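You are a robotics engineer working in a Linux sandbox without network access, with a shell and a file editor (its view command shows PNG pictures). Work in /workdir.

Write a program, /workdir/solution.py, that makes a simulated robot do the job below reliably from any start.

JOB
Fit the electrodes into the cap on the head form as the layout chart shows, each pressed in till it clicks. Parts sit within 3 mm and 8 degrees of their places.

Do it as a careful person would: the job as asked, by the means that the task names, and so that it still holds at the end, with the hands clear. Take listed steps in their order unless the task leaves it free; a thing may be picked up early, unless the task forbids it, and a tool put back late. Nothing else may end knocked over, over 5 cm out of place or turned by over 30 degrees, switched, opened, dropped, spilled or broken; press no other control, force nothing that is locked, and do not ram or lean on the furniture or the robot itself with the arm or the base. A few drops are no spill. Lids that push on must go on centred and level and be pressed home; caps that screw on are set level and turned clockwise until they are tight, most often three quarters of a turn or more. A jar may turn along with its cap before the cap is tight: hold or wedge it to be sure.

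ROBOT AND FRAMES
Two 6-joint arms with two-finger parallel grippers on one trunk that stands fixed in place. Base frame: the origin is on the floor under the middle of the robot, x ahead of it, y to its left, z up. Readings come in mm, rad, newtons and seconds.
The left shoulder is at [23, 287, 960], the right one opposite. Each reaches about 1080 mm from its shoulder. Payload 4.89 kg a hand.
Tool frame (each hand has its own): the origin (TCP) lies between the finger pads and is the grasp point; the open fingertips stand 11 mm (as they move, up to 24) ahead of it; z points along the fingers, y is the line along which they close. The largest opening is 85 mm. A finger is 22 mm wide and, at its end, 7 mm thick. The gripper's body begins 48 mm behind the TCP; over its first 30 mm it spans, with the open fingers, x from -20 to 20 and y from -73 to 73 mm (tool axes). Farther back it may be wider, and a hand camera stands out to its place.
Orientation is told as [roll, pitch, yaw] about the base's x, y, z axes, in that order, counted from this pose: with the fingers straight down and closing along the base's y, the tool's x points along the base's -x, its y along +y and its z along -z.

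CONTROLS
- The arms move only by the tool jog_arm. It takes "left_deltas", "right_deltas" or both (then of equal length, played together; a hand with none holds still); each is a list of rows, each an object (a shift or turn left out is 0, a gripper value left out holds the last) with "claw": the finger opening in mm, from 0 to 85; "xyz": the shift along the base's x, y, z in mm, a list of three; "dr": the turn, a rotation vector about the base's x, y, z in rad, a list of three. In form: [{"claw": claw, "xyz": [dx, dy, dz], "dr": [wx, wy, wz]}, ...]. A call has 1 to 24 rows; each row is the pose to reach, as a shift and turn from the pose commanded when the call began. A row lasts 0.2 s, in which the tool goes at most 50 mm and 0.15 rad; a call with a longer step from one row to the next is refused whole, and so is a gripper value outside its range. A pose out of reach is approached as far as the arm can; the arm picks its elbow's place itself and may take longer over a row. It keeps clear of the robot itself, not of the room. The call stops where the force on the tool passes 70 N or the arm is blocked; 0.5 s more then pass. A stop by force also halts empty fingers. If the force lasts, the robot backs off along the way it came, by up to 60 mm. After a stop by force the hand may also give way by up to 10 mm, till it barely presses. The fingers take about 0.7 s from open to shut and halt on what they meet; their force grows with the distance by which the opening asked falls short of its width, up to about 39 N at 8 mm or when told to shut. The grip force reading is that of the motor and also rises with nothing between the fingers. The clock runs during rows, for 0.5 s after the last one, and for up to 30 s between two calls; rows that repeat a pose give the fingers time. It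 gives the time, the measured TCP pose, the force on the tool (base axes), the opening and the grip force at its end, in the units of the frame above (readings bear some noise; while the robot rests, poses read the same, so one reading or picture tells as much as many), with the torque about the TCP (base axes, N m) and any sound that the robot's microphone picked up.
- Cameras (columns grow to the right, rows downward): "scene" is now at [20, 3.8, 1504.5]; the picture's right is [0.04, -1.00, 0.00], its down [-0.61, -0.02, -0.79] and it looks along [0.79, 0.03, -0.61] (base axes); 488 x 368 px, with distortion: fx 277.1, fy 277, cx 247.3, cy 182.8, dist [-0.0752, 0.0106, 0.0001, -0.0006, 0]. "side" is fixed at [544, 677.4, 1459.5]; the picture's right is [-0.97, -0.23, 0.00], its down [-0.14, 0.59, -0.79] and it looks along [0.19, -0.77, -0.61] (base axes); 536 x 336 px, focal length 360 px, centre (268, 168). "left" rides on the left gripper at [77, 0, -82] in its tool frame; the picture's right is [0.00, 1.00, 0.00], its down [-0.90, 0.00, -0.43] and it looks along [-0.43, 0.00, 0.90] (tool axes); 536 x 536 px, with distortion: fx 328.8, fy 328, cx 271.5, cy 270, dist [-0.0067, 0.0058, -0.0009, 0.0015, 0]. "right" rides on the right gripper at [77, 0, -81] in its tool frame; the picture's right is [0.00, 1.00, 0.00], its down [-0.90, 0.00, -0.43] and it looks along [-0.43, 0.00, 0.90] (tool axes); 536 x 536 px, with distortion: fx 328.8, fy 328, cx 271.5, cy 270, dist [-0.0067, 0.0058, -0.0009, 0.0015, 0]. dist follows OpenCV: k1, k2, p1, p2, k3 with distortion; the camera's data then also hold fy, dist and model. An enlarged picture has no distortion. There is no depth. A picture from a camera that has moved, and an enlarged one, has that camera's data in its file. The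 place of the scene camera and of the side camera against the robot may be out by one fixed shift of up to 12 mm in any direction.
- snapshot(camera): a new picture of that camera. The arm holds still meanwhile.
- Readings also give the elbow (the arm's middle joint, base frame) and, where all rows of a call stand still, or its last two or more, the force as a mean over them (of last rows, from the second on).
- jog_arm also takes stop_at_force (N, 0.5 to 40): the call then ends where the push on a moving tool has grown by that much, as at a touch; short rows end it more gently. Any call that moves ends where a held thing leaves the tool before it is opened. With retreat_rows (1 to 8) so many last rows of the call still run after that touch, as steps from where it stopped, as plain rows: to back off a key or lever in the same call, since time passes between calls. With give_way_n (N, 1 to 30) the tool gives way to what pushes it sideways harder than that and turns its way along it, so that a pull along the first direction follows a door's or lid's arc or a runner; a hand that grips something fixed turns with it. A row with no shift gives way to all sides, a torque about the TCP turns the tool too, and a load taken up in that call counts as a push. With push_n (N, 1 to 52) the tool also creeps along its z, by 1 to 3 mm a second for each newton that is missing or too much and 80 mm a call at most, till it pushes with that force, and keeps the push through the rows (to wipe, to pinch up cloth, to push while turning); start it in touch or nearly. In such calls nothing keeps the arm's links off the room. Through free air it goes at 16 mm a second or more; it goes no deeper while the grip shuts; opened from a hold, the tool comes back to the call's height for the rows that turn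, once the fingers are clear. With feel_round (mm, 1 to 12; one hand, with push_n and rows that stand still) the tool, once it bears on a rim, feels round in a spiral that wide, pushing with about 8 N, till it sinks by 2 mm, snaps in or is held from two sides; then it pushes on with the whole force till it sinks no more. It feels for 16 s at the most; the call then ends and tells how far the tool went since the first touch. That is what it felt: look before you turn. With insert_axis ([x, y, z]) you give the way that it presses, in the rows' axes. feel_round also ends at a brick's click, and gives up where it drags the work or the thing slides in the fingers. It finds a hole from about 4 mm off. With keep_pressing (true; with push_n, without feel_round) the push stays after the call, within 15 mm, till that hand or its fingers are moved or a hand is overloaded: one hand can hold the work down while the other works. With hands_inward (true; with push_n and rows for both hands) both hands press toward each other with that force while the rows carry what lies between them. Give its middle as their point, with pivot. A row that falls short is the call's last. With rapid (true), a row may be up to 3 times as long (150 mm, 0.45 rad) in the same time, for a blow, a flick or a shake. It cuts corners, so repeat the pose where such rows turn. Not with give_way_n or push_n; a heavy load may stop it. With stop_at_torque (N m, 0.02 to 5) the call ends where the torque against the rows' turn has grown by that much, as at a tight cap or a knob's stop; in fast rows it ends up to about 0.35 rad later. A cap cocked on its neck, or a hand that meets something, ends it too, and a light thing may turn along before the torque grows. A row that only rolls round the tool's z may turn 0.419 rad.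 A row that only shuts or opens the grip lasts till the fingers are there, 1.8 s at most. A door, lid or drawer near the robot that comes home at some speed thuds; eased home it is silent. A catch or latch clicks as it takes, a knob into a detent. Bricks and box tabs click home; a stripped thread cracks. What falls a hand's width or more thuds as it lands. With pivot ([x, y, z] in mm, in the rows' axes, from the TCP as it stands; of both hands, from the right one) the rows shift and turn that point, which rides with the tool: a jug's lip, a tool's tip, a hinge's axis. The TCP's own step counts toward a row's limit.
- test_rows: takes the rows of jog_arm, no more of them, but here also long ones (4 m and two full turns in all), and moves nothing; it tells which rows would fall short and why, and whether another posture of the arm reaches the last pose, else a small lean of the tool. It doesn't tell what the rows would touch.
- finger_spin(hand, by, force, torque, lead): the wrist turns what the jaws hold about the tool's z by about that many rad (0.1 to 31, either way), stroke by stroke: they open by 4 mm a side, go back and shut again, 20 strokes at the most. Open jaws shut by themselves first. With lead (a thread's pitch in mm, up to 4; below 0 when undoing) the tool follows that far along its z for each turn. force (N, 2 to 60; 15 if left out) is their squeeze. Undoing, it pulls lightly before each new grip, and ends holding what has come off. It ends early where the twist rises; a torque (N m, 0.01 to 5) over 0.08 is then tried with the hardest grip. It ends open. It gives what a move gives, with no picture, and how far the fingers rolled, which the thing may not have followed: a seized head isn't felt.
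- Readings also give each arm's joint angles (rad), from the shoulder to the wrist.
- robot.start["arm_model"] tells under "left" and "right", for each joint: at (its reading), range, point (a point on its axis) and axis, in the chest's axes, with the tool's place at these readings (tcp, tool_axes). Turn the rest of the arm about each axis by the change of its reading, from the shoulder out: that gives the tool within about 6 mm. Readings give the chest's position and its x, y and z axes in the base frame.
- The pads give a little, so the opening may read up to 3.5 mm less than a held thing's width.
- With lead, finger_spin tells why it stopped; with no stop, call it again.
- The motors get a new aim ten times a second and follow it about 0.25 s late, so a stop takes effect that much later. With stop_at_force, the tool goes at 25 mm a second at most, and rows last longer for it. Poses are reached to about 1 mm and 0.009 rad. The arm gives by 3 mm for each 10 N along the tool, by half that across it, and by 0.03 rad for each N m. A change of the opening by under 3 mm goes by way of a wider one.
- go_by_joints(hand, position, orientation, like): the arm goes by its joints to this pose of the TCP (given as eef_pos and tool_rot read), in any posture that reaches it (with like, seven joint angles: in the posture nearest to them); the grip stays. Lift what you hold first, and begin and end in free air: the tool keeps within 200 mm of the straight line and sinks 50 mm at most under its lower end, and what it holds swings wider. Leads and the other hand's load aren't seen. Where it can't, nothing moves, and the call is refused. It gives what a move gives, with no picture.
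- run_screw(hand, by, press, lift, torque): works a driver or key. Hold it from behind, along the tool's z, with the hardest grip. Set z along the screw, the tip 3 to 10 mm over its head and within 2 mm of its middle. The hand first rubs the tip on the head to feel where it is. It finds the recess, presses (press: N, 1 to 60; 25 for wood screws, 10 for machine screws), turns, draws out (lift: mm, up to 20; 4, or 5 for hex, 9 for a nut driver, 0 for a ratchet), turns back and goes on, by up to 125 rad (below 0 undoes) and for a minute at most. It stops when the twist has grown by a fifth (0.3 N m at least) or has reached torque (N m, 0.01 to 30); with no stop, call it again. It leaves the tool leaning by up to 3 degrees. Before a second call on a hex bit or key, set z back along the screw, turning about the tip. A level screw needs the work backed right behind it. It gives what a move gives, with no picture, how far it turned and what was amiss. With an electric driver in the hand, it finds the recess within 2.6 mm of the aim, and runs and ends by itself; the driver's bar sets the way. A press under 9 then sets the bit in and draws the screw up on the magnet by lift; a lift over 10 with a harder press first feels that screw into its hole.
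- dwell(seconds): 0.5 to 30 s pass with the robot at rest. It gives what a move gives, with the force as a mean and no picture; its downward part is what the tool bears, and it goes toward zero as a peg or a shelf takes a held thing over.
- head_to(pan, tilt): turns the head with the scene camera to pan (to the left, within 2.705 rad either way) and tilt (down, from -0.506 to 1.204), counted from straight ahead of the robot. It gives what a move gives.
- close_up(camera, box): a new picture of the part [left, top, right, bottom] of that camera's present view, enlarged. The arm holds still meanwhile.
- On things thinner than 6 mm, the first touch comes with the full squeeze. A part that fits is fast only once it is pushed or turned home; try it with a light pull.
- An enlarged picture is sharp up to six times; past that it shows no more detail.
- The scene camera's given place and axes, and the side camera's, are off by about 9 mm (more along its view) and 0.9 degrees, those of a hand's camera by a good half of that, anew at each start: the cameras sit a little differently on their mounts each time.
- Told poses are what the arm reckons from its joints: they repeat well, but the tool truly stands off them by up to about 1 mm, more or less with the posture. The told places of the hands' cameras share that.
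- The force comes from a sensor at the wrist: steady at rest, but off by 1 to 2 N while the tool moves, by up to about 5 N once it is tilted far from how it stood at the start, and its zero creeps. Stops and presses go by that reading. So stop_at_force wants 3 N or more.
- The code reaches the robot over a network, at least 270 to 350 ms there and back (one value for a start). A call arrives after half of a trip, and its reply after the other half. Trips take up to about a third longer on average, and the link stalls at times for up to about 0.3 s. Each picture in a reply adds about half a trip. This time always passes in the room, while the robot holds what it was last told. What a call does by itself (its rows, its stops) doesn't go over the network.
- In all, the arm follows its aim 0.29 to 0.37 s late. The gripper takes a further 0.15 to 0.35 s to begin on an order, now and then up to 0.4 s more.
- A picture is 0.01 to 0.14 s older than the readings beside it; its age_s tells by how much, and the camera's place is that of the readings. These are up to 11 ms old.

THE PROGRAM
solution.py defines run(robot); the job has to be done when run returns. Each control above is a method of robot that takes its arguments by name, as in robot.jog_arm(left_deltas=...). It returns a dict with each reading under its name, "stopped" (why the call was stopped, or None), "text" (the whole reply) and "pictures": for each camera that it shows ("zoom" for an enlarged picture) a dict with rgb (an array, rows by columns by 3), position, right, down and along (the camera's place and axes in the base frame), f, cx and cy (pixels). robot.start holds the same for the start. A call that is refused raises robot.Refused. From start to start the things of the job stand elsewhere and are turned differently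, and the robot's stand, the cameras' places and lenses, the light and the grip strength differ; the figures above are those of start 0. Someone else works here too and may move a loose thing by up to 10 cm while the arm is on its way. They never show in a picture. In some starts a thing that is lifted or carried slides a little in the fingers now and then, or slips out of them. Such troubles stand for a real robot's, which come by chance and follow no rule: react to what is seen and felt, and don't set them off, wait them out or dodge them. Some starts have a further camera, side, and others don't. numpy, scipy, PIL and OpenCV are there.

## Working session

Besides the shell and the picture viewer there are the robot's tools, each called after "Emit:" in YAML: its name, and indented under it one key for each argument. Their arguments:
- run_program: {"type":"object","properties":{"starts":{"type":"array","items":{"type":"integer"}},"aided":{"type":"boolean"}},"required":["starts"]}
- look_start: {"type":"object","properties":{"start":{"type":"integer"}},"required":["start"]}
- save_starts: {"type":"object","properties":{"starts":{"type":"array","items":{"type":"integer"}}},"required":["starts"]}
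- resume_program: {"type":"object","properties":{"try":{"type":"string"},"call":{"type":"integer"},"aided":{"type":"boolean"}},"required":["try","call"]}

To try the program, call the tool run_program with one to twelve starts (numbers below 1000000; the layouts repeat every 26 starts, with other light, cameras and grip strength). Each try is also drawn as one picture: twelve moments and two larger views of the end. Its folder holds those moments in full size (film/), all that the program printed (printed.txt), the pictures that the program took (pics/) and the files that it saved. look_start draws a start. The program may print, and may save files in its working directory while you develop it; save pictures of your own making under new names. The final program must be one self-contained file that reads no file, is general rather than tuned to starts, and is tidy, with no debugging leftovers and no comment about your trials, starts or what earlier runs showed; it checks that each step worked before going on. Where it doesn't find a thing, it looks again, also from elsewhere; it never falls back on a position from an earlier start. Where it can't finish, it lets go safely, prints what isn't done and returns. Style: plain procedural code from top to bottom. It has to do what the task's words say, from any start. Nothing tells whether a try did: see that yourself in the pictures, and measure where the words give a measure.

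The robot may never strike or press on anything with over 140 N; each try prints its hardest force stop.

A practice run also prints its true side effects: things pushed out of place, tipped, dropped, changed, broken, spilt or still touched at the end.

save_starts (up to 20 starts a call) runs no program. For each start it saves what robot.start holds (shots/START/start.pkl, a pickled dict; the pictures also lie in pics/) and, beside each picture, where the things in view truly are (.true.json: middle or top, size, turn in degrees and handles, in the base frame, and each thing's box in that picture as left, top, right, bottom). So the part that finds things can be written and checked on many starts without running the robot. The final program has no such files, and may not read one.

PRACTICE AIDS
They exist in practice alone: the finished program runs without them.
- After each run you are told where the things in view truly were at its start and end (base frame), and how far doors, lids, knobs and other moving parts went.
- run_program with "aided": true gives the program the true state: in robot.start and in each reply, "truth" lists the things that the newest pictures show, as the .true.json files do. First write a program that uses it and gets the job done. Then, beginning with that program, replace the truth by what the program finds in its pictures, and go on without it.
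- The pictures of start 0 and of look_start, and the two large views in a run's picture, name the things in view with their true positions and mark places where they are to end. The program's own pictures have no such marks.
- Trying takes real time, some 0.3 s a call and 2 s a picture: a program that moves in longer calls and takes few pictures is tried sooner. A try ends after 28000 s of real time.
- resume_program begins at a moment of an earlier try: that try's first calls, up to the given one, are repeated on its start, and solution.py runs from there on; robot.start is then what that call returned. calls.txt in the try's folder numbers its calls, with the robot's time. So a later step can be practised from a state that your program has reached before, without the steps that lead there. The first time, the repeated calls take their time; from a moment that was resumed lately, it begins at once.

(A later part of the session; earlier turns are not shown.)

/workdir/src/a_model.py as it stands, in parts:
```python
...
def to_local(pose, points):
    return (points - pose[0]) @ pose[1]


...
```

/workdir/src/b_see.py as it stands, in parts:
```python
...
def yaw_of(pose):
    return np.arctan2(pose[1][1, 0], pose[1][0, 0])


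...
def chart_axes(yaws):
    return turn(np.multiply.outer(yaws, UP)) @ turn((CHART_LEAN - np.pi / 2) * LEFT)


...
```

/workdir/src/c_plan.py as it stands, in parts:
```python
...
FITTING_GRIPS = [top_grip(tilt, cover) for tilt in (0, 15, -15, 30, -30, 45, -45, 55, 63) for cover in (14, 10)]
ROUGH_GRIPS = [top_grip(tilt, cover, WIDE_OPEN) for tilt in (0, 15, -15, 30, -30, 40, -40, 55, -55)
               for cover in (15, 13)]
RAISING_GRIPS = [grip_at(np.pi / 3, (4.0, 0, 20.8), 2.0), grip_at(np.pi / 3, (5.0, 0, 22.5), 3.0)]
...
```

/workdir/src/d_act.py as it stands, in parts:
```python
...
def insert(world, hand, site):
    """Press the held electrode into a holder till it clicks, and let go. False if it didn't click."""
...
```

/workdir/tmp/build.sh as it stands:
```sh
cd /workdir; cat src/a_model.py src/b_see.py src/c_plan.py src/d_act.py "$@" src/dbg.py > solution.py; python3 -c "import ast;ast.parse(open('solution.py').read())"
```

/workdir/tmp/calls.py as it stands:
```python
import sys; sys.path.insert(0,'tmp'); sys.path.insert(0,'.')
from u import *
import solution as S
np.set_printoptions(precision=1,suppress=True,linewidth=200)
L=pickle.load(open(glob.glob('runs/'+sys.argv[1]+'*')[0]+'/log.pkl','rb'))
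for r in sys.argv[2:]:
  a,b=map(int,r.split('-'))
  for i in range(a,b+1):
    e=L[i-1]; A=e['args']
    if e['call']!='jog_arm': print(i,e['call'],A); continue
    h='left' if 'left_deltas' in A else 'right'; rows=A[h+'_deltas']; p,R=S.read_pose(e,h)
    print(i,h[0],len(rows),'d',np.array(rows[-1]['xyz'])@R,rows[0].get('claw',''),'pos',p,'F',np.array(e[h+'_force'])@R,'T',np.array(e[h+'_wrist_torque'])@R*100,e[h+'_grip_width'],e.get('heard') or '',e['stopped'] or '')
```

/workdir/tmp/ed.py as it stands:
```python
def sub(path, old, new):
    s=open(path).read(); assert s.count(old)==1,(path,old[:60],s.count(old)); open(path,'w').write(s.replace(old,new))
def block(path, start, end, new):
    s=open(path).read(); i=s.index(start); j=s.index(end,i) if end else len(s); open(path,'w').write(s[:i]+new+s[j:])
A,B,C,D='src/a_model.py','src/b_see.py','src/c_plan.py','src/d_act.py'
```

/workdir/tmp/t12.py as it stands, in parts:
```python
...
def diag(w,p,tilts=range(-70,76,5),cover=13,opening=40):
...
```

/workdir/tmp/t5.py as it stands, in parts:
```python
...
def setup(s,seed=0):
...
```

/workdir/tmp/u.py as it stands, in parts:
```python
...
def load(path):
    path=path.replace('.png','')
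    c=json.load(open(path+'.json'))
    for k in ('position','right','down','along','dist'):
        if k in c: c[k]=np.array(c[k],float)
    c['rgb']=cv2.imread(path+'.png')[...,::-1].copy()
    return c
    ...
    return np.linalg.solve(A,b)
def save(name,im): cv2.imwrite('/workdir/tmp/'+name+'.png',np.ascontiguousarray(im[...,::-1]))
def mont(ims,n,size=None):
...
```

```bash
cd /workdir && python3 - <<'E'
import sys; sys.path.insert(0,'/workdir/tmp')
from ed import *
sub(C,'''for tilt in (0, 15, -15, 30, -30, 40, -40, 55, -55)
''','''for tilt in (0, 15, -15, 28, -28, 40, -40, 50, -48, 58, 65)
''')
E
sh tmp/build.sh; cat > tmp/t13.py <<'E'
import sys; sys.path.insert(0,'tmp'); sys.path.insert(0,'.')
from t12 import *
W=pickle.load(open('runs/007_start17/world.pkl','rb')); print(W['head'][0],S.yaw_of(W['head']),S.to_local(W['head'],W['chart'][0]),S.yaw_of((0,W['chart'][1]@S.chart_axes(0).T)))
D[17]['head']=W['head']; D[17]['chart']=W['chart']
w=setup(17)
def strain(P):
    h,o,u,p,l,s=P.T
    return np.where((np.hypot(o,u)<815)&(abs(l)<1.45)&(p>-1.2)&(p<1.5),0,np.inf)
S.strain=strain
for one in w['loose']:
  if one['centre'][0]>920:
    print(one['centre'],S.to_local(w['head'],one['centre']))
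    for r in diag(w,one['centre'],range(-45,86,5),10,29)[:6]: print('   ',*r)
E
python3 tmp/t13.py
```

```text
[816.95 280.33 951.84] 0.7845052918420257 [306.89 273.09 -91.34] 0.7049378371935235
[1029.  192.  738.] [  87.67 -212.32 -213.84]
    -7.0 left 65 [   0.15  801.5  -124.81    0.24   -1.12    1.84] 52 57 head
    -8.4 left 70 [   0.15  777.27 -183.53    0.67   -1.12    2.29] 49 57 chart
    -17.7 left 60 [   0.13  803.87 -102.2     0.22   -1.03    1.82] 52 57 head
    -29.5 left 55 [  0.12 807.06 -81.36   0.2   -0.95   1.82] 52 57 head
    -34.6 left -20 [ -0.09 806.42  -3.56   0.35  -0.03  -0.08] 51 57 holder
    -34.6 left 20 [ -0.09 806.42  -3.56   0.35  -0.03   3.06] 51 57 holder
[952. 346. 738.] [ 141.97  -48.93 -213.84]
    18.3 left 35 [  0.23 785.95  16.76  -0.16  -0.59   1.29] 0 57 table
    18.3 left 40 [  0.25 772.94   1.39  -0.14  -0.69   1.36] 0 57 table
    17.3 left 30 [  0.21 784.07  24.52  -0.12  -0.51   1.33] 41 57 head
    16.6 left -5 [  0.06 806.47  50.76  -0.08   0.03   2.74] 52 57 holder
    15.2 left 25 [  0.19 782.81  31.14  -0.09  -0.43   1.37] 41 57 head
    11.3 left 20 [  0.16 782.12  36.44  -0.06  -0.34   1.4 ] 34 57 head
[945. 223. 738.] [  50.12 -131.04 -213.84]
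    2.8 left -15 [ -0.14 813.11  40.37  -0.04   0.26   1.72] 6 57 room
    2.8 left 15 [ -0.14 813.11  40.37  -0.04   0.26  -1.42] 16 57 room
    2.6 left -10 [ -0.12 810.88  44.26  -0.04   0.17   1.78] 6 57 room
    2.6 left 10 [ -0.12 807.2   42.75  -0.02   0.17  -1.45] 16 57 room
    2.4 left -5 [ -0.09 807.09  45.79  -0.03   0.08   1.93] 6 57 room
    2.4 left 5 [ -0.06 813.24  50.04  -0.07  -0.05   0.58] 0 57 room
```

Emit:
run_program:
  starts: [41,36,38,39,42,47]

```text
start 41: the program ran to its end; ended at 858 s after 391 calls; force stops 0; side effects: none; picture: runs/010_start41/film.png
truly, at the start (base frame, mm): cap electrode middle [866.0, 114.0, 734.0], turned 165.0 degrees; cap electrode middle [608.0, -123.0, 734.0], turned 159.0 degrees; cap electrode middle [860.0, -45.0, 734.0], turned 110.0 degrees; cap electrode middle [770.0, 36.0, 734.0], turned -4.0 degrees; cap electrode middle [728.0, -161.0, 734.0], turned 40.0 degrees; cap electrode middle [925.0, -264.0, 734.0], turned 142.0 degrees; cap electrode middle [826.0, -315.0, 734.0], turned 136.0 degrees; cap electrode middle [697.0, -62.0, 734.0], turned -37.0 degrees; cap electrode middle [755.0, -82.0, 734.0], turned -16.0 degrees; cap electrode middle [912.0, -104.0, 734.0], turned 94.0 degrees; cap electrode middle [919.0, 103.0, 734.0], turned -125.0 degrees
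truly, at the end (base frame, mm): cap electrode middle [792.0, -128.0, 935.0], turned 165.0 degrees; cap electrode middle [817.0, -152.0, 951.0], turned -160.0 degrees; cap electrode middle [845.0, -180.0, 957.0], turned -179.0 degrees; cap electrode middle [796.0, -229.0, 928.0], turned -119.0 degrees; cap electrode middle [772.0, -203.0, 923.0], turned -13.0 degrees; cap electrode middle [819.0, -207.0, 949.0], turned -36.0 degrees; cap electrode middle [822.0, -253.0, 923.0], turned -2.0 degrees; cap electrode middle [917.0, -158.0, 923.0], turned 49.0 degrees; cap electrode middle [867.0, -108.0, 923.0], turned -44.0 degrees; cap electrode middle [871.0, -154.0, 949.0], turned 165.0 degrees; cap electrode middle [893.0, -132.0, 928.0], turned -45.0 degrees
truly, parts that move: electrode box catch turns from 0 (shut) to 90 (open) degrees: 0 at the start, 0 to 0 on the way, 0 at the end; electrode box lid turns from 0 (shut) to 105 (open) degrees: -0 at the start, -0 to -0 on the way, -0 at the end; stapler arm turns from 0 (shut) to 9 (open) degrees: -0 at the start, -0 to -0 on the way, -0 at the end; white mailer right inner wall turns from 90 (shut) to 0 (open) degrees: 0 at the start, 0 to 0 on the way, 0 at the end; white mailer right front ear turns from 90 (shut) to 0 (open) degrees: -0 at the start, -0 to -0 on the way, -0 at the end; white mailer right outer wall turns from 90 (shut) to 0 (open) degrees: -0 at the start, -0 to -0 on the way, -0 at the end; white mailer right back ear turns from 90 (shut) to 0 (open) degrees: 0 at the start, 0 to 0 on the way, 0 at the end; white mailer right lid wing turns from 90 (shut) to 0 (open) degrees: 0 at the start, 0 to 0 on the way, 0 at the end
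All 11 electrodes are fitted and have clicked.

start 36: the program ran to its end; ended at 868 s after 416 calls; force stops 0; side effects: none; picture: runs/010_start36/film.png
truly, at the start (base frame, mm): cap electrode middle [761.0, 58.0, 734.0], turned -68.0 degrees; cap electrode middle [687.0, -292.0, 734.0], turned 180.0 degrees; cap electrode middle [712.0, 3.0, 734.0], turned 0.0 degrees; cap electrode middle [661.0, -17.0, 734.0], turned -161.0 degrees; cap electrode middle [708.0, -197.0, 734.0], turned 20.0 degrees; cap electrode middle [860.0, -39.0, 734.0], turned 159.0 degrees; cap electrode middle [659.0, -74.0, 734.0], turned -84.0 degrees; cap electrode middle [920.0, 149.0, 734.0], turned -77.0 degrees; cap electrode middle [916.0, 204.0, 734.0], turned -179.0 degrees; cap electrode middle [678.0, -159.0, 728.0], turned 134.0 degrees; cap electrode middle [768.0, 108.0, 734.0], turned -61.0 degrees
truly, at the end (base frame, mm): cap electrode middle [721.0, -57.0, 935.0], turned -69.0 degrees; cap electrode middle [746.0, -82.0, 951.0], turned 159.0 degrees; cap electrode middle [774.0, -110.0, 957.0], turned -11.0 degrees; cap electrode middle [752.0, -182.0, 923.0], turned 138.0 degrees; cap electrode middle [726.0, -158.0, 928.0], turned -55.0 degrees; cap electrode middle [702.0, -132.0, 923.0], turned -167.0 degrees; cap electrode middle [748.0, -136.0, 949.0], turned -163.0 degrees; cap electrode middle [823.0, -61.0, 928.0], turned -104.0 degrees; cap electrode middle [801.0, -83.0, 949.0], turned -169.0 degrees; cap electrode middle [797.0, -37.0, 923.0], turned -62.0 degrees; cap electrode middle [847.0, -87.0, 923.0], turned 28.0 degrees
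truly, parts that move: electrode box lid turns from 0 (shut) to 105 (open) degrees: -0 at the start, -0 to -0 on the way, -0 at the end; electrode box catch turns from 0 (shut) to 90 (open) degrees: 0 at the start, 0 to 0 on the way, 0 at the end; white mailer right inner wall turns from 90 (shut) to 0 (open) degrees: 0 at the start, 0 to 0 on the way, 0 at the end; white mailer right wall top turns from 90 (shut) to 0 (open) degrees: 0 at the start, 0 to 0 on the way, 0 at the end; white mailer right outer wall turns from 90 (shut) to 0 (open) degrees: -0 at the start, -0 to -0 on the way, -0 at the end; white mailer right back ear turns from 90 (shut) to 0 (open) degrees: 0 at the start, 0 to 0 on the way, 0 at the end; white mailer right front ear turns from 90 (shut) to 0 (open) degrees: -0 at the start, -0 to -0 on the way, -0 at the end; stapler arm turns from 0 (shut) to 9 (open) degrees: -0 at the start, -0 to -0 on the way, -0 at the end
All 11 electrodes are fitted and have clicked.

start 38: the program ran to its end; ended at 699 s after 349 calls; force stops 0; side effects: none; picture: runs/010_start38/film.png
truly, at the start (base frame, mm): cap electrode middle [843.0, 120.0, 734.0], turned -49.0 degrees; cap electrode middle [628.0, -276.0, 734.0], turned 41.0 degrees; cap electrode middle [678.0, 113.0, 734.0], turned -83.0 degrees; cap electrode middle [507.0, -33.0, 734.0], turned -11.0 degrees; cap electrode middle [598.0, 30.0, 734.0], turned -91.0 degrees; cap electrode middle [582.0, -312.0, 734.0], turned 162.0 degrees; cap electrode middle [665.0, -258.0, 734.0], turned -42.0 degrees; cap electrode middle [880.0, -54.0, 734.0], turned 39.0 degrees; cap electrode middle [900.0, 130.0, 734.0], turned -24.0 degrees; cap electrode middle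 [727.0, 142.0, 728.0], turned 43.0 degrees; cap electrode middle [567.0, 2.0, 734.0], turned -59.0 degrees
truly, at the end (base frame, mm): cap electrode middle [651.0, -57.0, 935.0], turned -117.0 degrees; cap electrode middle [675.0, -82.0, 951.0], turned 21.0 degrees; cap electrode middle [704.0, -110.0, 957.0], turned -23.0 degrees; cap electrode middle [681.0, -182.0, 923.0], turned -22.0 degrees; cap electrode middle [677.0, -136.0, 949.0], turned -20.0 degrees; cap electrode middle [655.0, -158.0, 928.0], turned 148.0 degrees; cap electrode middle [631.0, -132.0, 923.0], turned -91.0 degrees; cap electrode middle [776.0, -87.0, 923.0], turned 122.0 degrees; cap electrode middle [752.0, -61.0, 928.0], turned -44.0 degrees; cap electrode middle [730.0, -83.0, 949.0], turned -179.0 degrees; cap electrode middle [726.0, -37.0, 923.0], turned -121.0 degrees
truly, parts that move: white mailer right inner wall turns from 90 (shut) to 0 (open) degrees: 0 at the start, 0 to 0 on the way, 0 at the end; white mailer right wall top turns from 90 (shut) to 0 (open) degrees: 0 at the start, 0 to 0 on the way, 0 at the end; white mailer right back ear turns from 90 (shut) to 0 (open) degrees: 0 at the start, 0 to 0 on the way, 0 at the end; white mailer right lid wing turns from 90 (shut) to 0 (open) degrees: 0 at the start, 0 to 0 on the way, 0 at the end; white mailer right outer wall turns from 90 (shut) to 0 (open) degrees: -0 at the start, -0 to -0 on the way, -0 at the end; white mailer right front ear turns from 90 (shut) to 0 (open) degrees: -0 at the start, -0 to -0 on the way, -0 at the end; electrode box catch turns from 0 (shut) to 90 (open) degrees: 0 at the start, 0 to 0 on the way, 0 at the end; electrode box lid turns from 0 (shut) to 105 (open) degrees: -0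 at the start, -0 to -0 on the way, -0 at the end
All 11 electrodes are fitted and have clicked.

start 39: the program ran to its end; ended at 874 s after 437 calls; force stops 0; side effects: none; picture: runs/010_start39/film.png
truly, at the start (base frame, mm): cap electrode middle [714.0, 51.0, 734.0], turned -144.0 degrees; cap electrode middle [470.0, -157.0, 734.0], turned 42.0 degrees; cap electrode middle [583.0, 313.0, 734.0], turned -168.0 degrees; cap electrode middle [505.0, -123.0, 728.0], turned -126.0 degrees; cap electrode middle [570.0, -109.0, 734.0], turned -158.0 degrees; cap electrode middle [429.0, 90.0, 734.0], turned 155.0 degrees; cap electrode middle [512.0, 216.0, 734.0], turned 167.0 degrees; cap electrode middle [725.0, 247.0, 728.0], turned 134.0 degrees; cap electrode middle [751.0, 274.0, 734.0], turned -171.0 degrees; cap electrode middle [540.0, 186.0, 734.0], turned -138.0 degrees; cap electrode middle [490.0, 128.0, 734.0], turned -166.0 degrees
truly, at the end (base frame, mm): cap electrode middle [509.0, 85.0, 935.0], turned 45.0 degrees; cap electrode middle [534.0, 60.0, 951.0], turned 22.0 degrees; cap electrode middle [562.0, 32.0, 957.0], turned -168.0 degrees; cap electrode middle [514.0, -17.0, 928.0], turned -139.0 degrees; cap electrode middle [490.0, 9.0, 923.0], turned -117.0 degrees; cap electrode middle [536.0, 5.0, 949.0], turned 79.0 degrees; cap electrode middle [540.0, -41.0, 923.0], turned 148.0 degrees; cap electrode middle [585.0, 104.0, 923.0], turned -136.0 degrees; cap electrode middle [589.0, 58.0, 949.0], turned -173.0 degrees; cap electrode middle [611.0, 80.0, 928.0], turned -111.0 degrees; cap electrode middle [635.0, 54.0, 923.0], turned -80.0 degrees
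truly, parts that move: white mailer right inner wall turns from 90 (shut) to 0 (open) degrees: 0 at the start, 0 to 0 on the way, 0 at the end; white mailer right wall top turns from 90 (shut) to 0 (open) degrees: 0 at the start, 0 to 0 on the way, 0 at the end; white mailer right back ear turns from 90 (shut) to 0 (open) degrees: 0 at the start, 0 to 0 on the way, 0 at the end; white mailer right outer wall turns from 90 (shut) to 0 (open) degrees: -0 at the start, -0 to -0 on the way, -0 at the end; white mailer right lid wing turns from 90 (shut) to 0 (open) degrees: 0 at the start, 0 to 0 on the way, 0 at the end; electrode box catch turns from 0 (shut) to 90 (open) degrees: 0 at the start, 0 to 0 on the way, 0 at the end; white mailer right front ear turns from 90 (shut) to 0 (open) degrees: -0 at the start, -0 to -0 on the way, -0 at the end; electrode box lid turns from 0 (shut) to 105 (open) degrees: -0 at the start, -0 to -0 on the way, -0 at the end
All 11 electrodes are fitted and have clicked.

start 42: the program ran to its end; ended at 623 s after 307 calls; force stops 0; side effects: none; picture: runs/010_start42/film.png
truly, at the start (base frame, mm): cap electrode middle [785.0, 296.0, 734.0], turned 78.0 degrees; cap electrode middle [639.0, -108.0, 734.0], turned -146.0 degrees; cap electrode middle [889.0, 117.0, 734.0], turned 92.0 degrees; cap electrode middle [910.0, -182.0, 734.0], turned -167.0 degrees; cap electrode middle [909.0, -141.0, 734.0], turned -43.0 degrees; cap electrode middle [640.0, 74.0, 734.0], turned -52.0 degrees; cap electrode middle [715.0, 83.0, 734.0], turned -73.0 degrees; cap electrode middle [683.0, 16.0, 734.0], turned 166.0 degrees; cap electrode middle [745.0, 256.0, 734.0], turned -29.0 degrees; cap electrode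 middle [840.0, -114.0, 734.0], turned 175.0 degrees; cap electrode middle [628.0, 186.0, 734.0], turned 117.0 degrees
truly, at the end (base frame, mm): cap electrode middle [750.0, -30.0, 935.0], turned 72.0 degrees; cap electrode middle [785.0, -30.0, 951.0], turned -115.0 degrees; cap electrode middle [825.0, -30.0, 957.0], turned 82.0 degrees; cap electrode middle [825.0, -99.0, 928.0], turned -163.0 degrees; cap electrode middle [860.0, -97.0, 923.0], turned -162.0 degrees; cap electrode middle [825.0, -67.0, 949.0], turned -20.0 degrees; cap electrode middle [790.0, -97.0, 923.0], turned 7.0 degrees; cap electrode middle [825.0, 7.0, 949.0], turned -146.0 degrees; cap electrode middle [790.0, 37.0, 923.0], turned -38.0 degrees; cap electrode middle [860.0, 37.0, 923.0], turned 135.0 degrees; cap electrode middle [825.0, 39.0, 928.0], turned 127.0 degrees
truly, parts that move: white mailer right inner wall turns from 90 (shut) to 0 (open) degrees: 0 at the start, 0 to 0 on the way, 0 at the end; white mailer right wall top turns from 90 (shut) to 0 (open) degrees: 0 at the start, 0 to 0 on the way, 0 at the end; white mailer right back ear turns from 90 (shut) to 0 (open) degrees: 0 at the start, 0 to 0 on the way, 0 at the end; white mailer right lid wing turns from 90 (shut) to 0 (open) degrees: 0 at the start, 0 to 0 on the way, 0 at the end; white mailer right outer wall turns from 90 (shut) to 0 (open) degrees: -0 at the start, -0 to -0 on the way, -0 at the end; electrode box lid turns from 0 (shut) to 105 (open) degrees: -0 at the start, -0 to -0 on the way, -0 at the end; electrode box catch turns from 0 (shut) to 90 (open) degrees: 0 at the start, 0 to 0 on the way, 0 at the end; white mailer right front ear turns from 90 (shut) to 0 (open) degrees: -0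 at the start, -0 to -0 on the way, -0 at the end
All 11 electrodes are fitted and have clicked.

start 47: the program ran to its end; ended at 845 s after 407 calls; force stops 0; side effects: none; picture: runs/010_start47/film.png
truly, at the start (base frame, mm): cap electrode middle [659.0, 38.0, 734.0], turned 169.0 degrees; cap electrode middle [770.0, -369.0, 734.0], turned -103.0 degrees; cap electrode middle [777.0, -148.0, 734.0], turned 147.0 degrees; cap electrode middle [713.0, -211.0, 734.0], turned 132.0 degrees; cap electrode middle [955.0, -407.0, 734.0], turned 51.0 degrees; cap electrode middle [698.0, -429.0, 734.0], turned -161.0 degrees; cap electrode middle [834.0, -472.0, 734.0], turned -149.0 degrees; cap electrode middle [858.0, -115.0, 734.0], turned -79.0 degrees; cap electrode middle [969.0, -89.0, 734.0], turned -35.0 degrees; cap electrode middle [907.0, -121.0, 734.0], turned -178.0 degrees; cap electrode middle [710.0, -317.0, 734.0], turned 29.0 degrees
truly, at the end (base frame, mm): cap electrode middle [750.0, -230.0, 935.0], turned 134.0 degrees; cap electrode middle [785.0, -230.0, 951.0], turned 28.0 degrees; cap electrode middle [825.0, -230.0, 957.0], turned 167.0 degrees; cap electrode middle [860.0, -297.0, 923.0], turned 140.0 degrees; cap electrode middle [825.0, -267.0, 949.0], turned -28.0 degrees; cap electrode middle [825.0, -298.0, 928.0], turned -174.0 degrees; cap electrode middle [790.0, -297.0, 923.0], turned -40.0 degrees; cap electrode middle [790.0, -163.0, 923.0], turned 88.0 degrees; cap electrode middle [860.0, -163.0, 923.0], turned 34.0 degrees; cap electrode middle [825.0, -192.0, 949.0], turned -171.0 degrees; cap electrode middle [825.0, -161.0, 928.0], turned 29.0 degrees
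truly, parts that move: white mailer front wall turns from 90 (shut) to 0 (open) degrees: 0 at the start, 0 to 0 on the way, 0 at the end; white mailer right front ear turns from 90 (shut) to 0 (open) degrees: -0 at the start, -0 to -0 on the way, -0 at the end; white mailer right inner wall turns from 90 (shut) to 0 (open) degrees: 0 at the start, 0 to 0 on the way, 0 at the end; white mailer right wall top turns from 90 (shut) to 0 (open) degrees: 0 at the start, 0 to 0 on the way, 0 at the end; white mailer right lid wing turns from 90 (shut) to 0 (open) degrees: 0 at the start, 0 to 0 on the way, 0 at the end; white mailer right back ear turns from 90 (shut) to 0 (open) degrees: 0 at the start, 0 to 0 on the way, 0 at the end; white mailer right outer wall turns from 90 (shut) to 0 (open) degrees: -0 at the start, -0 to -0 on the way, -0 at the end; electrode box catch turns from 0 (shut) to 90 (open) degrees: 0 at the start, 0 to 0 on the way, 0 at the end
All 11 electrodes are fitted and have clicked.
```

```bash
cd /workdir && cp -r src tmp/src_010 && cat > tmp/sum.py <<'E'
import sys,glob,re
for d in sorted(glob.glob('runs/'+sys.argv[1]+'*')):
    N=open(d+'/notes.txt').read().split('\n'); out=[]
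    for l in N:
        m=re.match(r"(\d+) PLAN (\S+) (.*)",l)
        if m:
            g=re.match(r"\('(.)\w+', (-?\d+), (\d+)\.0, ([\d.-]+), (.*)\)",m[3])
            out.append(f"{m[1]}:{m[2][0]}/"+(f"{g[1]}{g[2]}{'w' if g[3]=='40' else ''}>{g[5].strip(chr(39)) if g[5][0]!='[' else 'T'}" if g else 'NONE'))
        elif re.search('LOST|feel|Trace|Error|pop|thud|out of reach|stopped',l): out.append('\n     !! '+l[:170]+'\n    ')
        elif 'short' in l:
            v=l.split(); 
            if abs(float(v[2]))>1.5 or v[3]!='1': out.append(f'(short {v[2]} {v[3]})')
        elif 'slide' in l:
            v=l.split()
            if min(abs(float(v[2])),abs(float(v[3])))>0.7: out.append(f'(slide {v[2]} {v[3]})')
        elif 'gripped' in l:
            v=l.split()
            if not 16<float(v[2])<17.6: out.append(f'(grip {v[2]})')
    print(d[5:],' '.join(out),'|',N[-2][:40])
E
python3 tmp/sum.py 010
```

```text
010_start36 66:b/NONE 72:r/r-15>CP3 (slide 1.34 1.) 96:b/l55>CP4 121:b/l-30>C4 (slide -8.18 -0.75) 145:b/l-30>C2 (slide -4.8 -1.11) 168:g/l-30>Cz 191:r/l-30>C1 219:y/r0>FCz 243:r/r-15>C3 269:o/l0>Fz (slide 0.86 2.46) 293:r/l-30>FC3 320:b/r-28w>T 347:b/l60>T 
     !! 357 LOST
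     369:b/l60>T 392:b/l-15>FC4 | 416 real 1252.96 cpu 31.1
010_start38 58:b/l45>CP4 86:b/l-15>C4 (slide -1.51 -0.79) 112:b/l60>T 132:b/l-15>C2 153:g/l0>Cz 178:o/l0>Fz 206:b/l0>FC4 231:r/r0>CP3 254:r/r0>C1 278:y/r0>FCz 302:r/r0>C3 325:r/r0>FC3 (slide 0.91 3.9) | 349 real 1141.98 cpu 26.72
010_start39 53:o/l0>Fz 
     !! 62    >> jog_arm stopped in row 14 (left hand): the held thing left the tool; the commanded pose is now the measured one thud []
     
     !! 62 LOST
     68:b/l-30>CP4 92:b/l0>C4 113:r/l0>CP3 (slide -0.87 1.81) 135:g/l0>Cz (slide -0.96 -1.42) (short 1.53 1) 155:r/l-15>C1 179:o/NONE 184:o/l-28w>T (grip 28.9) 207:o/NONE 210:b/l0>C2 235:b/l60>T 256:b/l0>FC4 279:o/l0w>T (grip 28.9) 300:o/l60>T 320:o/l0>Fz 345:y/r0>FCz 372:r/r60>T 392:r/r0>C3 414:r/r-15>FC3 | 437 real 1472.79 cpu 40.5
010_start41 59:r/r-15>CP3 82:r/r-30>C1 106:N/NONE 109:o/l0>Fz 136:b/r63>CP4 164:b/l55>C4 
     !! 172 LOST
     176:b/l55>C4 (slide 1.94 2.2) 207:b/l60>T 216:b/l55>C2 243:g/l-45>Cz (slide -1.79 -2.2) 272:r/r15>C3 (slide 0.9 0.76) 298:r/r-15>FC3 322:b/l60>T 345:b/l-30>FC4 365:y/l-15>FCz | 391 real 1216.87 cpu 27.48
010_start42 52:r/r-15>CP3 79:b/r63>CP4 104:r/r0>C3 (slide -1.47 1.18) 126:y/r0>FCz (slide -1.25 -1.04) 148:b/r-30>C2 (slide -5.9 -1.32) 172:r/r0>C1 194:b/l0>C4 217:r/r0>FC3 (slide -1.17 9.95) 240:g/l-15>Cz (slide -1.07 -1.12) 263:b/l0>FC4 (slide -1.26 1.9) 284:o/l0>Fz | 307 real 930.01 cpu 23.05
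010_start47 54:b/l-45>CP4 80:b/l-30>C2 (slide -0.99 -1.66) 108:g/r-30>Cz 131:r/r-30>CP3 (slide -0.82 -1.52) 155:b/r-15>C4 (slide -1.49 -0.76) 177:r/r-15>C3 (slide -0.87 -0.95) 202:b/l-30>FC4 
     !! 211    >> jog_arm stopped in row 16 (left hand): the held thing left the tool; the commanded pose is now the measured one thud []
     
     !! 211 LOST
     219:y/r30>FCz 250:b/NONE 253:o/r0>Fz 277:b/l0w>T 303:b/r60>T 326:b/r0>FC4 354:r/r-15>C1 383:r/r15>FC3 | 407 real 1230.82 cpu 29.88
```

View /workdir/runs/010_start39/film.png

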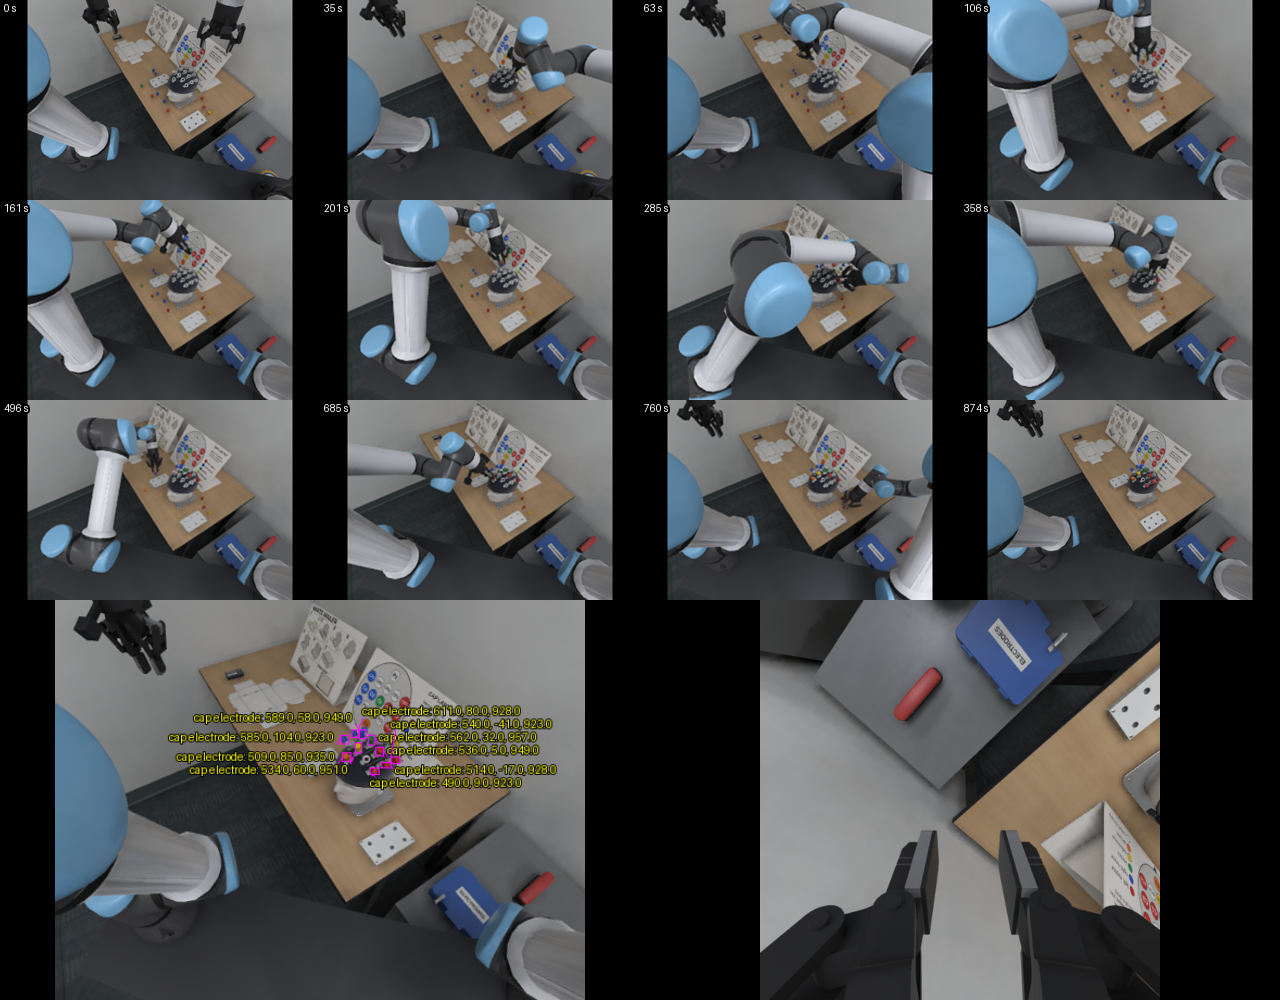

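```bash
cd /workdir && python3 tmp/calls.py 010_start36 347-360; sed -n '/^347 PLAN/,/^369 PLAN/p' runs/010_start36/notes.txt | cut -c1-200; echo; python3 tmp/calls.py 010_start41 164-174 177-200; sed -n '/^164 PLAN/,/^243 PLAN/p' runs/010_start41/notes.txt | grep -v press| cut -c1-200
```

```text
347 close_up {'camera': 'left', 'box': [206, 192, 335, 320]}
348 l 3 d [0. 0. 0.] 29.0 pos [ 482.3 -102.1  844.6] F [ 0.3 -0.1  0.5] T [-1.8 -2.4  1. ] 29.7  
349 l 20 d [49.  35.1  1.6]  pos [ 532.7 -122.2  816.9] F [-0.5 -0.3  0.6] T [-7.7  3.6  1.7] 29.7  
350 l 11 d [12.3  2.9  5. ]  pos [ 540.6 -124.1  805.9] F [-1.  -0.2  0.8] T [-7.5  8.1  2.7] 29.7  
351 close_up {'camera': 'left', 'box': [170, 131, 384, 345]}
352 l 11 d [-0.1 -0.  45.5]  pos [ 518.6 -114.4  767.1] F [-0.5 -0.2  0.4] T [-7.3  4.   2.2] 29.7  
353 l 8 d [ 8.9  3.1 15.3]  pos [ 518.7 -114.6  749.5] F [-0.7  0.1  0.2] T [-5.   5.8  1.7] 29.7  
354 l 3 d [0. 0. 0.] 0.0 pos [ 518.7 -114.7  749.5] F [-0.6  0.1  0.6] T [-5.   5.8  1.7] 16.8  
355 l 5 d [ -8.9  -3.2 -60.3]  pos [ 539.5 -124.   805.7] F [-0.6  0.   1.3] T [-4.5  5.   2.8] 16.8  
356 l 20 d [  1.4 -11.1  41.9]  pos [542.8 -87.2 783.6] F [-0.8 -1.3  1.5] T [-16.9   2.2   1.5] 16.8  
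357 l 4 d [-12.7   8.4  -2. ]  pos [546.3 -97.7 774.8] F [-0.7 -1.5  1.4] T [-17.8   4.5   1.2] 0.0  
358 l 3 d [0. 0. 0.] 29.0 pos [546.2 -97.8 774.8] F [-0.7 -1.6  1.1] T [-18.    3.6   0.8] 28.8  
359 l 20 d [ 173.8  536.  -369.2]  pos [ 447.2  440.  1168. ] F [0.4 0.  0.6] T [ 0.6 -3.1  0.9] 28.8  
360 l 2 d [ 12.9  10.2 -30.5]  pos [ 434.   450.4 1198.2] F [ 0.3 -0.3  0.8] T [-4. -3.  0.] 28.8  
347 PLAN blue ('left', 60, 29.0, 3.5, [575.0, -45.0, 739.0])
351 before [ 0.01,-0.31, 0.19,-0.12]
354 gripped 16.8 [-0.8, 0.1,-0.2] [-0.54,-1.4 , 0.75]
357 LOST
362 search [ -3.03,-60.9 ] 355 b
367 standing 0.84 [ 549.79,-107.01, 739.16] 1.
369 anyhow 0.23 [ 549.56,-106.71,   8.26] [-0.34,-0.94, 0.05] [0.87, 0.86]
369 PLAN blue ('left', 60, 29.0, 3.0, [575.0, -45.0, 739.0])

164 close_up {'camera': 'left', 'box': [218, 116, 321, 219]}
165 l 3 d [0. 0. 0.] 29.0 pos [ 711.2 -128.1  915.1] F [ 0.2 -0.4  0. ] T [-4.5 -0.7 -3.7] 29.3  
166 l 20 d [28.4 72.4 -2. ]  pos [684.8 -59.6 889.1] F [ 0.8  0.4 -0. ] T [ 8.5 -9.   2.9] 29.3  
167 l 13 d [-111.4  -73.2   15. ]  pos [771.6 -36.3 789. ] F [-0.5  0.8 -0.4] T [ 9.5 14.1 -0.4] 29.3  
168 close_up {'camera': 'left', 'box': [166, 195, 376, 405]}
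169 l 11 d [-0.1 -0.1 45.3]  pos [759.2 -71.5 763.1] F [-0.5  1.1 -0.4] T [13.4 12.1 -0. ] 29.3  
170 l 4 d [-5.8 -0.   4. ]  pos [759.3 -71.3 755. ] F [-0.5  0.3 -0.2] T [ 2.2 11.4 -0.3] 29.3  
171 l 3 d [0. 0. 0.] 0.0 pos [759.3 -71.3 755.2] F [-0.1  0.4 -0.1] T [ 2.6  9.5 -1.5] 16.8  
172 l 5 d [  5.8   0.1 -49. ]  pos [771.2 -36.5 788.5] F [-0.7  0.5  0.3] T [ 4.4 14.2 -0.7] 0.0  
173 l 3 d [0. 0. 0.] 29.0 pos [771.3 -36.6 788.6] F [-0.8  0.7  0.2] T [ 8.  16.6 -0.7] 28.8  
174 l 8 d [-139.2 -148.6 -119.9]  pos [920.5 139.8 841.6] F [-0.2  0.2  0.2] T [ 2.7  6.  -1. ] 28.8  
177 l 6 d [-50.1   1.5  20.3]  pos [919.  151.6 788.9] F [-0.2  0.1  0.4] T [ 2.4  9.  -5.3] 28.8  
178 close_up {'camera': 'left', 'box': [166, 195, 376, 405]}
179 l 10 d [ 0.1  0.5 44.9]  pos [918.2 114.4 763.1] F [-0.7  0.4  0.1] T [ 5.9 15.  -5.4] 28.8  
180 l 4 d [-5.8 -0.   4.1]  pos [918.4 114.4 755.4] F [-0.6  0.2  0. ] T [ 2.3 14.  -5.3] 28.8  
181 l 3 d [0. 0. 0.] 0.0 pos [918.4 114.4 755.5] F [-0.5  0.1  0.2] T [ 2.3 17.  -5.4] 16.8  
182 l 5 d [  5.7  -0.  -49.1]  pos [918.8 151.4 788.4] F [-0.5  0.3  0.6] T [ 6.3 12.  -3.2] 16.8  
183 l 20 d [-108.9  -95.2   27.4]  pos [918.5  22.5 860.6] F [0.9 0.4 0.3] T [  8.6 -16.7  -5.8] 16.8  
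184 l 20 d [-16.1 158.4 -17.4]  pos [909.8 -96.9 966.9] F [-0.  -0.5  0.4] T [-9.6  0.7 -8.3] 16.8  
185 l 2 d [-0.3  5.4 -1.2]  pos [ 909.1 -100.8  970.7] F [-0.1 -0.4  0.4] T [-7.8  3.6 -7.2] 16.8  
186 close_up {'camera': 'left', 'box': [179, 258, 363, 441]}
187 l 9 d [-16.7  -0.1  14.5]  pos [ 899.2 -112.7  954.8] F [-0.  -0.4  0.5] T [-7.2  3.4 -8.5] 16.8  
188 l 2 d [-1.6  0.   1.2]  pos [ 898.9 -113.7  952.9] F [-0.2 -0.2  0.2] T [-3.4  6.6 -9.7] 16.8  
189 l 2 d [-1.7  0.   1.1]  pos [ 897.4 -114.7  952. ] F [-0.2  0.3 -0.4] T [ -4.8   3.6 -11.4] 16.8  
190 l 2 d [-1.7  0.1  1.1]  pos [ 896.2 -115.5  950.6] F [-0.1 -0.   0.2] T [-1.9  6.  -8.2] 16.8  
191 l 2 d [-1.7  0.   1.1]  pos [ 895.  -116.8  949.2] F [-0.3  0.9 -0.4] T [  0.3   2.  -10.4] 16.8  
192 l 2 d [-1.7  0.1  1.1]  pos [ 894.  -117.7  948.4] F [ 0.9  1.2 -1. ] T [ 6.3 15.8  7.3] 16.8 snap 
193 l 2 d [-1.7  0.2  1.1]  pos [ 894.  -117.7  948.3] F [ 5.2  1.7 -1.7] T [ 0.7 10.8 10.3] 16.8  
194 l 2 d [0.2 0.3 0. ]  pos [ 894.1 -117.7  948.4] F [ 2.6 -0.8 -5.3] T [7.9 3.8 9.2] 16.8  
195 l 2 d [-0.1 -0.  -0.8]  pos [ 894.  -117.7  948.4] F [ 4.3  1.3 -0.8] T [ 7.2 14.4  7.9] 16.8  
196 l 2 d [0.1 0.2 0.3]  pos [ 894.  -117.7  948.4] F [ 4.4  1.2 -1. ] T [ 8.1 14.4  8.3] 16.8  
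197 l 2 d [0.1 0.2 0.2]  pos [ 894.  -117.7  948.3] F [ 4.4  1.  -0.9] T [ 3.7 12.1  5.9] 16.8  
198 l 3 d [0. 0. 0.] 29.0 pos [ 894.  -117.7  948.4] F [-0.2 -0.1 -0.1] T [-3.1  6.8 -8. ] 29.5  
199 l 5 d [ 26.1   0.2 -18.5]  pos [ 909.7 -102.9  969. ] F [-0.1 -0.2  0.5] T [-4.7  5.6 -6.9] 29.5  
200 l 20 d [ 537.8  254.1 -245. ]  pos [ 567.9  414.3 1142.1] F [ 0.2  0.3 -0. ] T [ 4.1 -4.  -2.9] 29.5  
164 PLAN blue ('left', 55, 29.0, 2.3, 'C4')
168 before [-0.1, 3.5, 0.7, 0.3]
171 gripped 16.8 [-0.3, 0.3, 0. ] [1.55,0.07,0.14]
172 LOST
176 standing 0.08 [918.71,101.42,738.53] 1.
176 PLAN blue ('left', 55, 29.0, 2.4, 'C4')
178 before [0.4 ,2.84,0.26,0.39]
181 gripped 16.8 [-0.1, 0.1,-0.5] [ 1.27,-0.3 , 0.39]
186 slide 1.94 2.2
192    >> jog_arm None snap []
193 short -0.04 1
205 standing 0.84 [781.8 ,-13.63,737.94] 1.
207 anyhow 0.21 [781.07,-13.41,  8.34] [0.41,0.91,0.  ] [0.79, 0.85]
207 PLAN blue ('left', 60, 29.0, 3.7, [837.0, 74.0, 738.0])
212 before [-0.22,-1.08, 0.34, 0.69]
216 standing 0.07 [ 912.14,-105.76, 738.53] 1.
216 PLAN blue ('left', 55, 29.0, 2.9, 'C2')
219 before [-0.1 ,-0.23, 0.08, 0.31]
222 gripped 16.8 [-0.2, 0.1,-0.3] [0.74,1.15,0.03]
227 slide 0.67 0.04
233    >> jog_arm None snap []
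234 short 0.12 1
243 standing 0.04 [859.34,-46.11,738.53] 1.
243 PLAN green ('left', -45, 29.0, 2.0, 'Cz')
```

```bash
cd /workdir && cat tmp/show.py; python3 tmp/calls.py 010_start39 56-63;  python3 tmp/calls.py 010_start47 205-212
```

```text
import sys; sys.path.insert(0,'tmp'); sys.path.insert(0,'.')
from u import *
import solution as S
ims=[]
for a in sys.argv[1:]:
    if '_' in a: L,P=runlog(glob.glob('runs/'+a)[0]); name=a.split('start')[-1]; continue
    m=a.endswith('m'); i=int(a.rstrip('m')); i=min(k for k in P if k>=i)
    w=pickle.loads(P[i][0]['world']); c=P[i][0]['args']['camera']
    if P[i][0]['call']=='snapshot': w=pickle.loads(L[min(i,len(L)-1)]['world'])
    v=S.make_view(w,c,pic(P,i)); v['masks']=S.colour_masks(v['image']); im=u8(v)
    if m:
        for k,col in zip(S.COLOURS,((255,255,255),(0,255,255),(255,0,255),(255,0,0),(255,255,0))):
            cs,_=cv2.findContours(np.uint8(v['masks'][k]),cv2.RETR_LIST,cv2.CHAIN_APPROX_NONE); im=np.ascontiguousarray(im); cv2.drawContours(im,cs,-1,col,1)
    ims.append(lab(cv2.resize(im,(480,480),interpolation=cv2.INTER_AREA),f'{name} {i}'))
save('a',mont(ims,min(4,len(ims))))
56 l 10 d [  4.2 -25.5  16.8]  pos [712.2  49.8 819.4] F [-0.1  0.8  0.3] T [10.6  4.3  1. ] 29.2  
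57 close_up {'camera': 'left', 'box': [169, 157, 377, 366]}
58 l 10 d [ 0.8  0.9 44.5]  pos [714.4  50.1 774.9] F [-0.1  0.8 -0.1] T [13.7  3.7  1. ] 29.2  
59 l 8 d [ 0.  0. 18.]  pos [713.7  50.1 757.5] F [-0.6  0.5  0.4] T [10.   9.3 -0. ] 29.2  
60 l 3 d [0. 0. 0.] 0.0 pos [713.7  50.1 757.7] F [-0.4  0.5 -0.4] T [6.2 6.8 1.1] 16.7  
61 l 5 d [  0.3   0.2 -63. ]  pos [713.4  50.1 820.4] F [-0.   0.4  0.2] T [5.4 1.5 4. ] 16.7  
62 l 19 d [  37.3 -159.7 -232.1]  pos [ 612.    43.5 1051.1] F [ 0.9 -0.1 -1. ] T [ 1.8 -9.6  5.2] 0.0 thud stopped in row 14 (left hand): the held thing left the tool; the commanded pose is now the measured one
63 l 3 d [0. 0. 0.] 29.0 pos [ 612.1   43.1 1051.3] F [ 0.7  0.2 -1.2] T [ 4.3 -8.5  5.7] 28.9  
205 l 9 d [-2.6 27.6 62.1]  pos [844.3 -91.9 816.1] F [-0.6 -1.9 -0.8] T [-24.4   8.8   7.3] 29.5  
206 close_up {'camera': 'left', 'box': [151, 135, 374, 358]}
207 l 10 d [-0.4 -0.4 45. ]  pos [ 855.2 -111.4  777.3] F [-0.3 -1.9 -0.8] T [-21.9   3.6   5.4] 29.5  
208 l 8 d [ 8.8 -0.1 15.7]  pos [ 855.6 -111.6  759.4] F [-1.  -1.4 -0.8] T [-15.8  15.6   6.7] 29.5  
209 l 3 d [0. 0. 0.] 0.0 pos [ 855.6 -111.6  759.3] F [-1.1 -1.7 -0.8] T [-20.4  16.7   7. ] 16.8  
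210 l 5 d [ -8.4   0.1 -60.7]  pos [844.5 -92.  816.4] F [-0.5 -1.9  0. ] T [-21.8   9.5   5.4] 16.8  
211 l 16 d [  27.7 -112.5 -117.2]  pos [ 770.  -123.   960.1] F [ 3.2 -0.  -0.8] T [ -3.1 -27.5   5.5] 0.0 thud stopped in row 16 (left hand): the held thing left the tool; the commanded pose is now the measured one
212 l 3 d [0. 0. 0.] 29.0 pos [ 769.9 -123.1  960.2] F [ 3.4 -0.1 -0.7] T [ -3.1 -29.6   4.9] 28.8  
```

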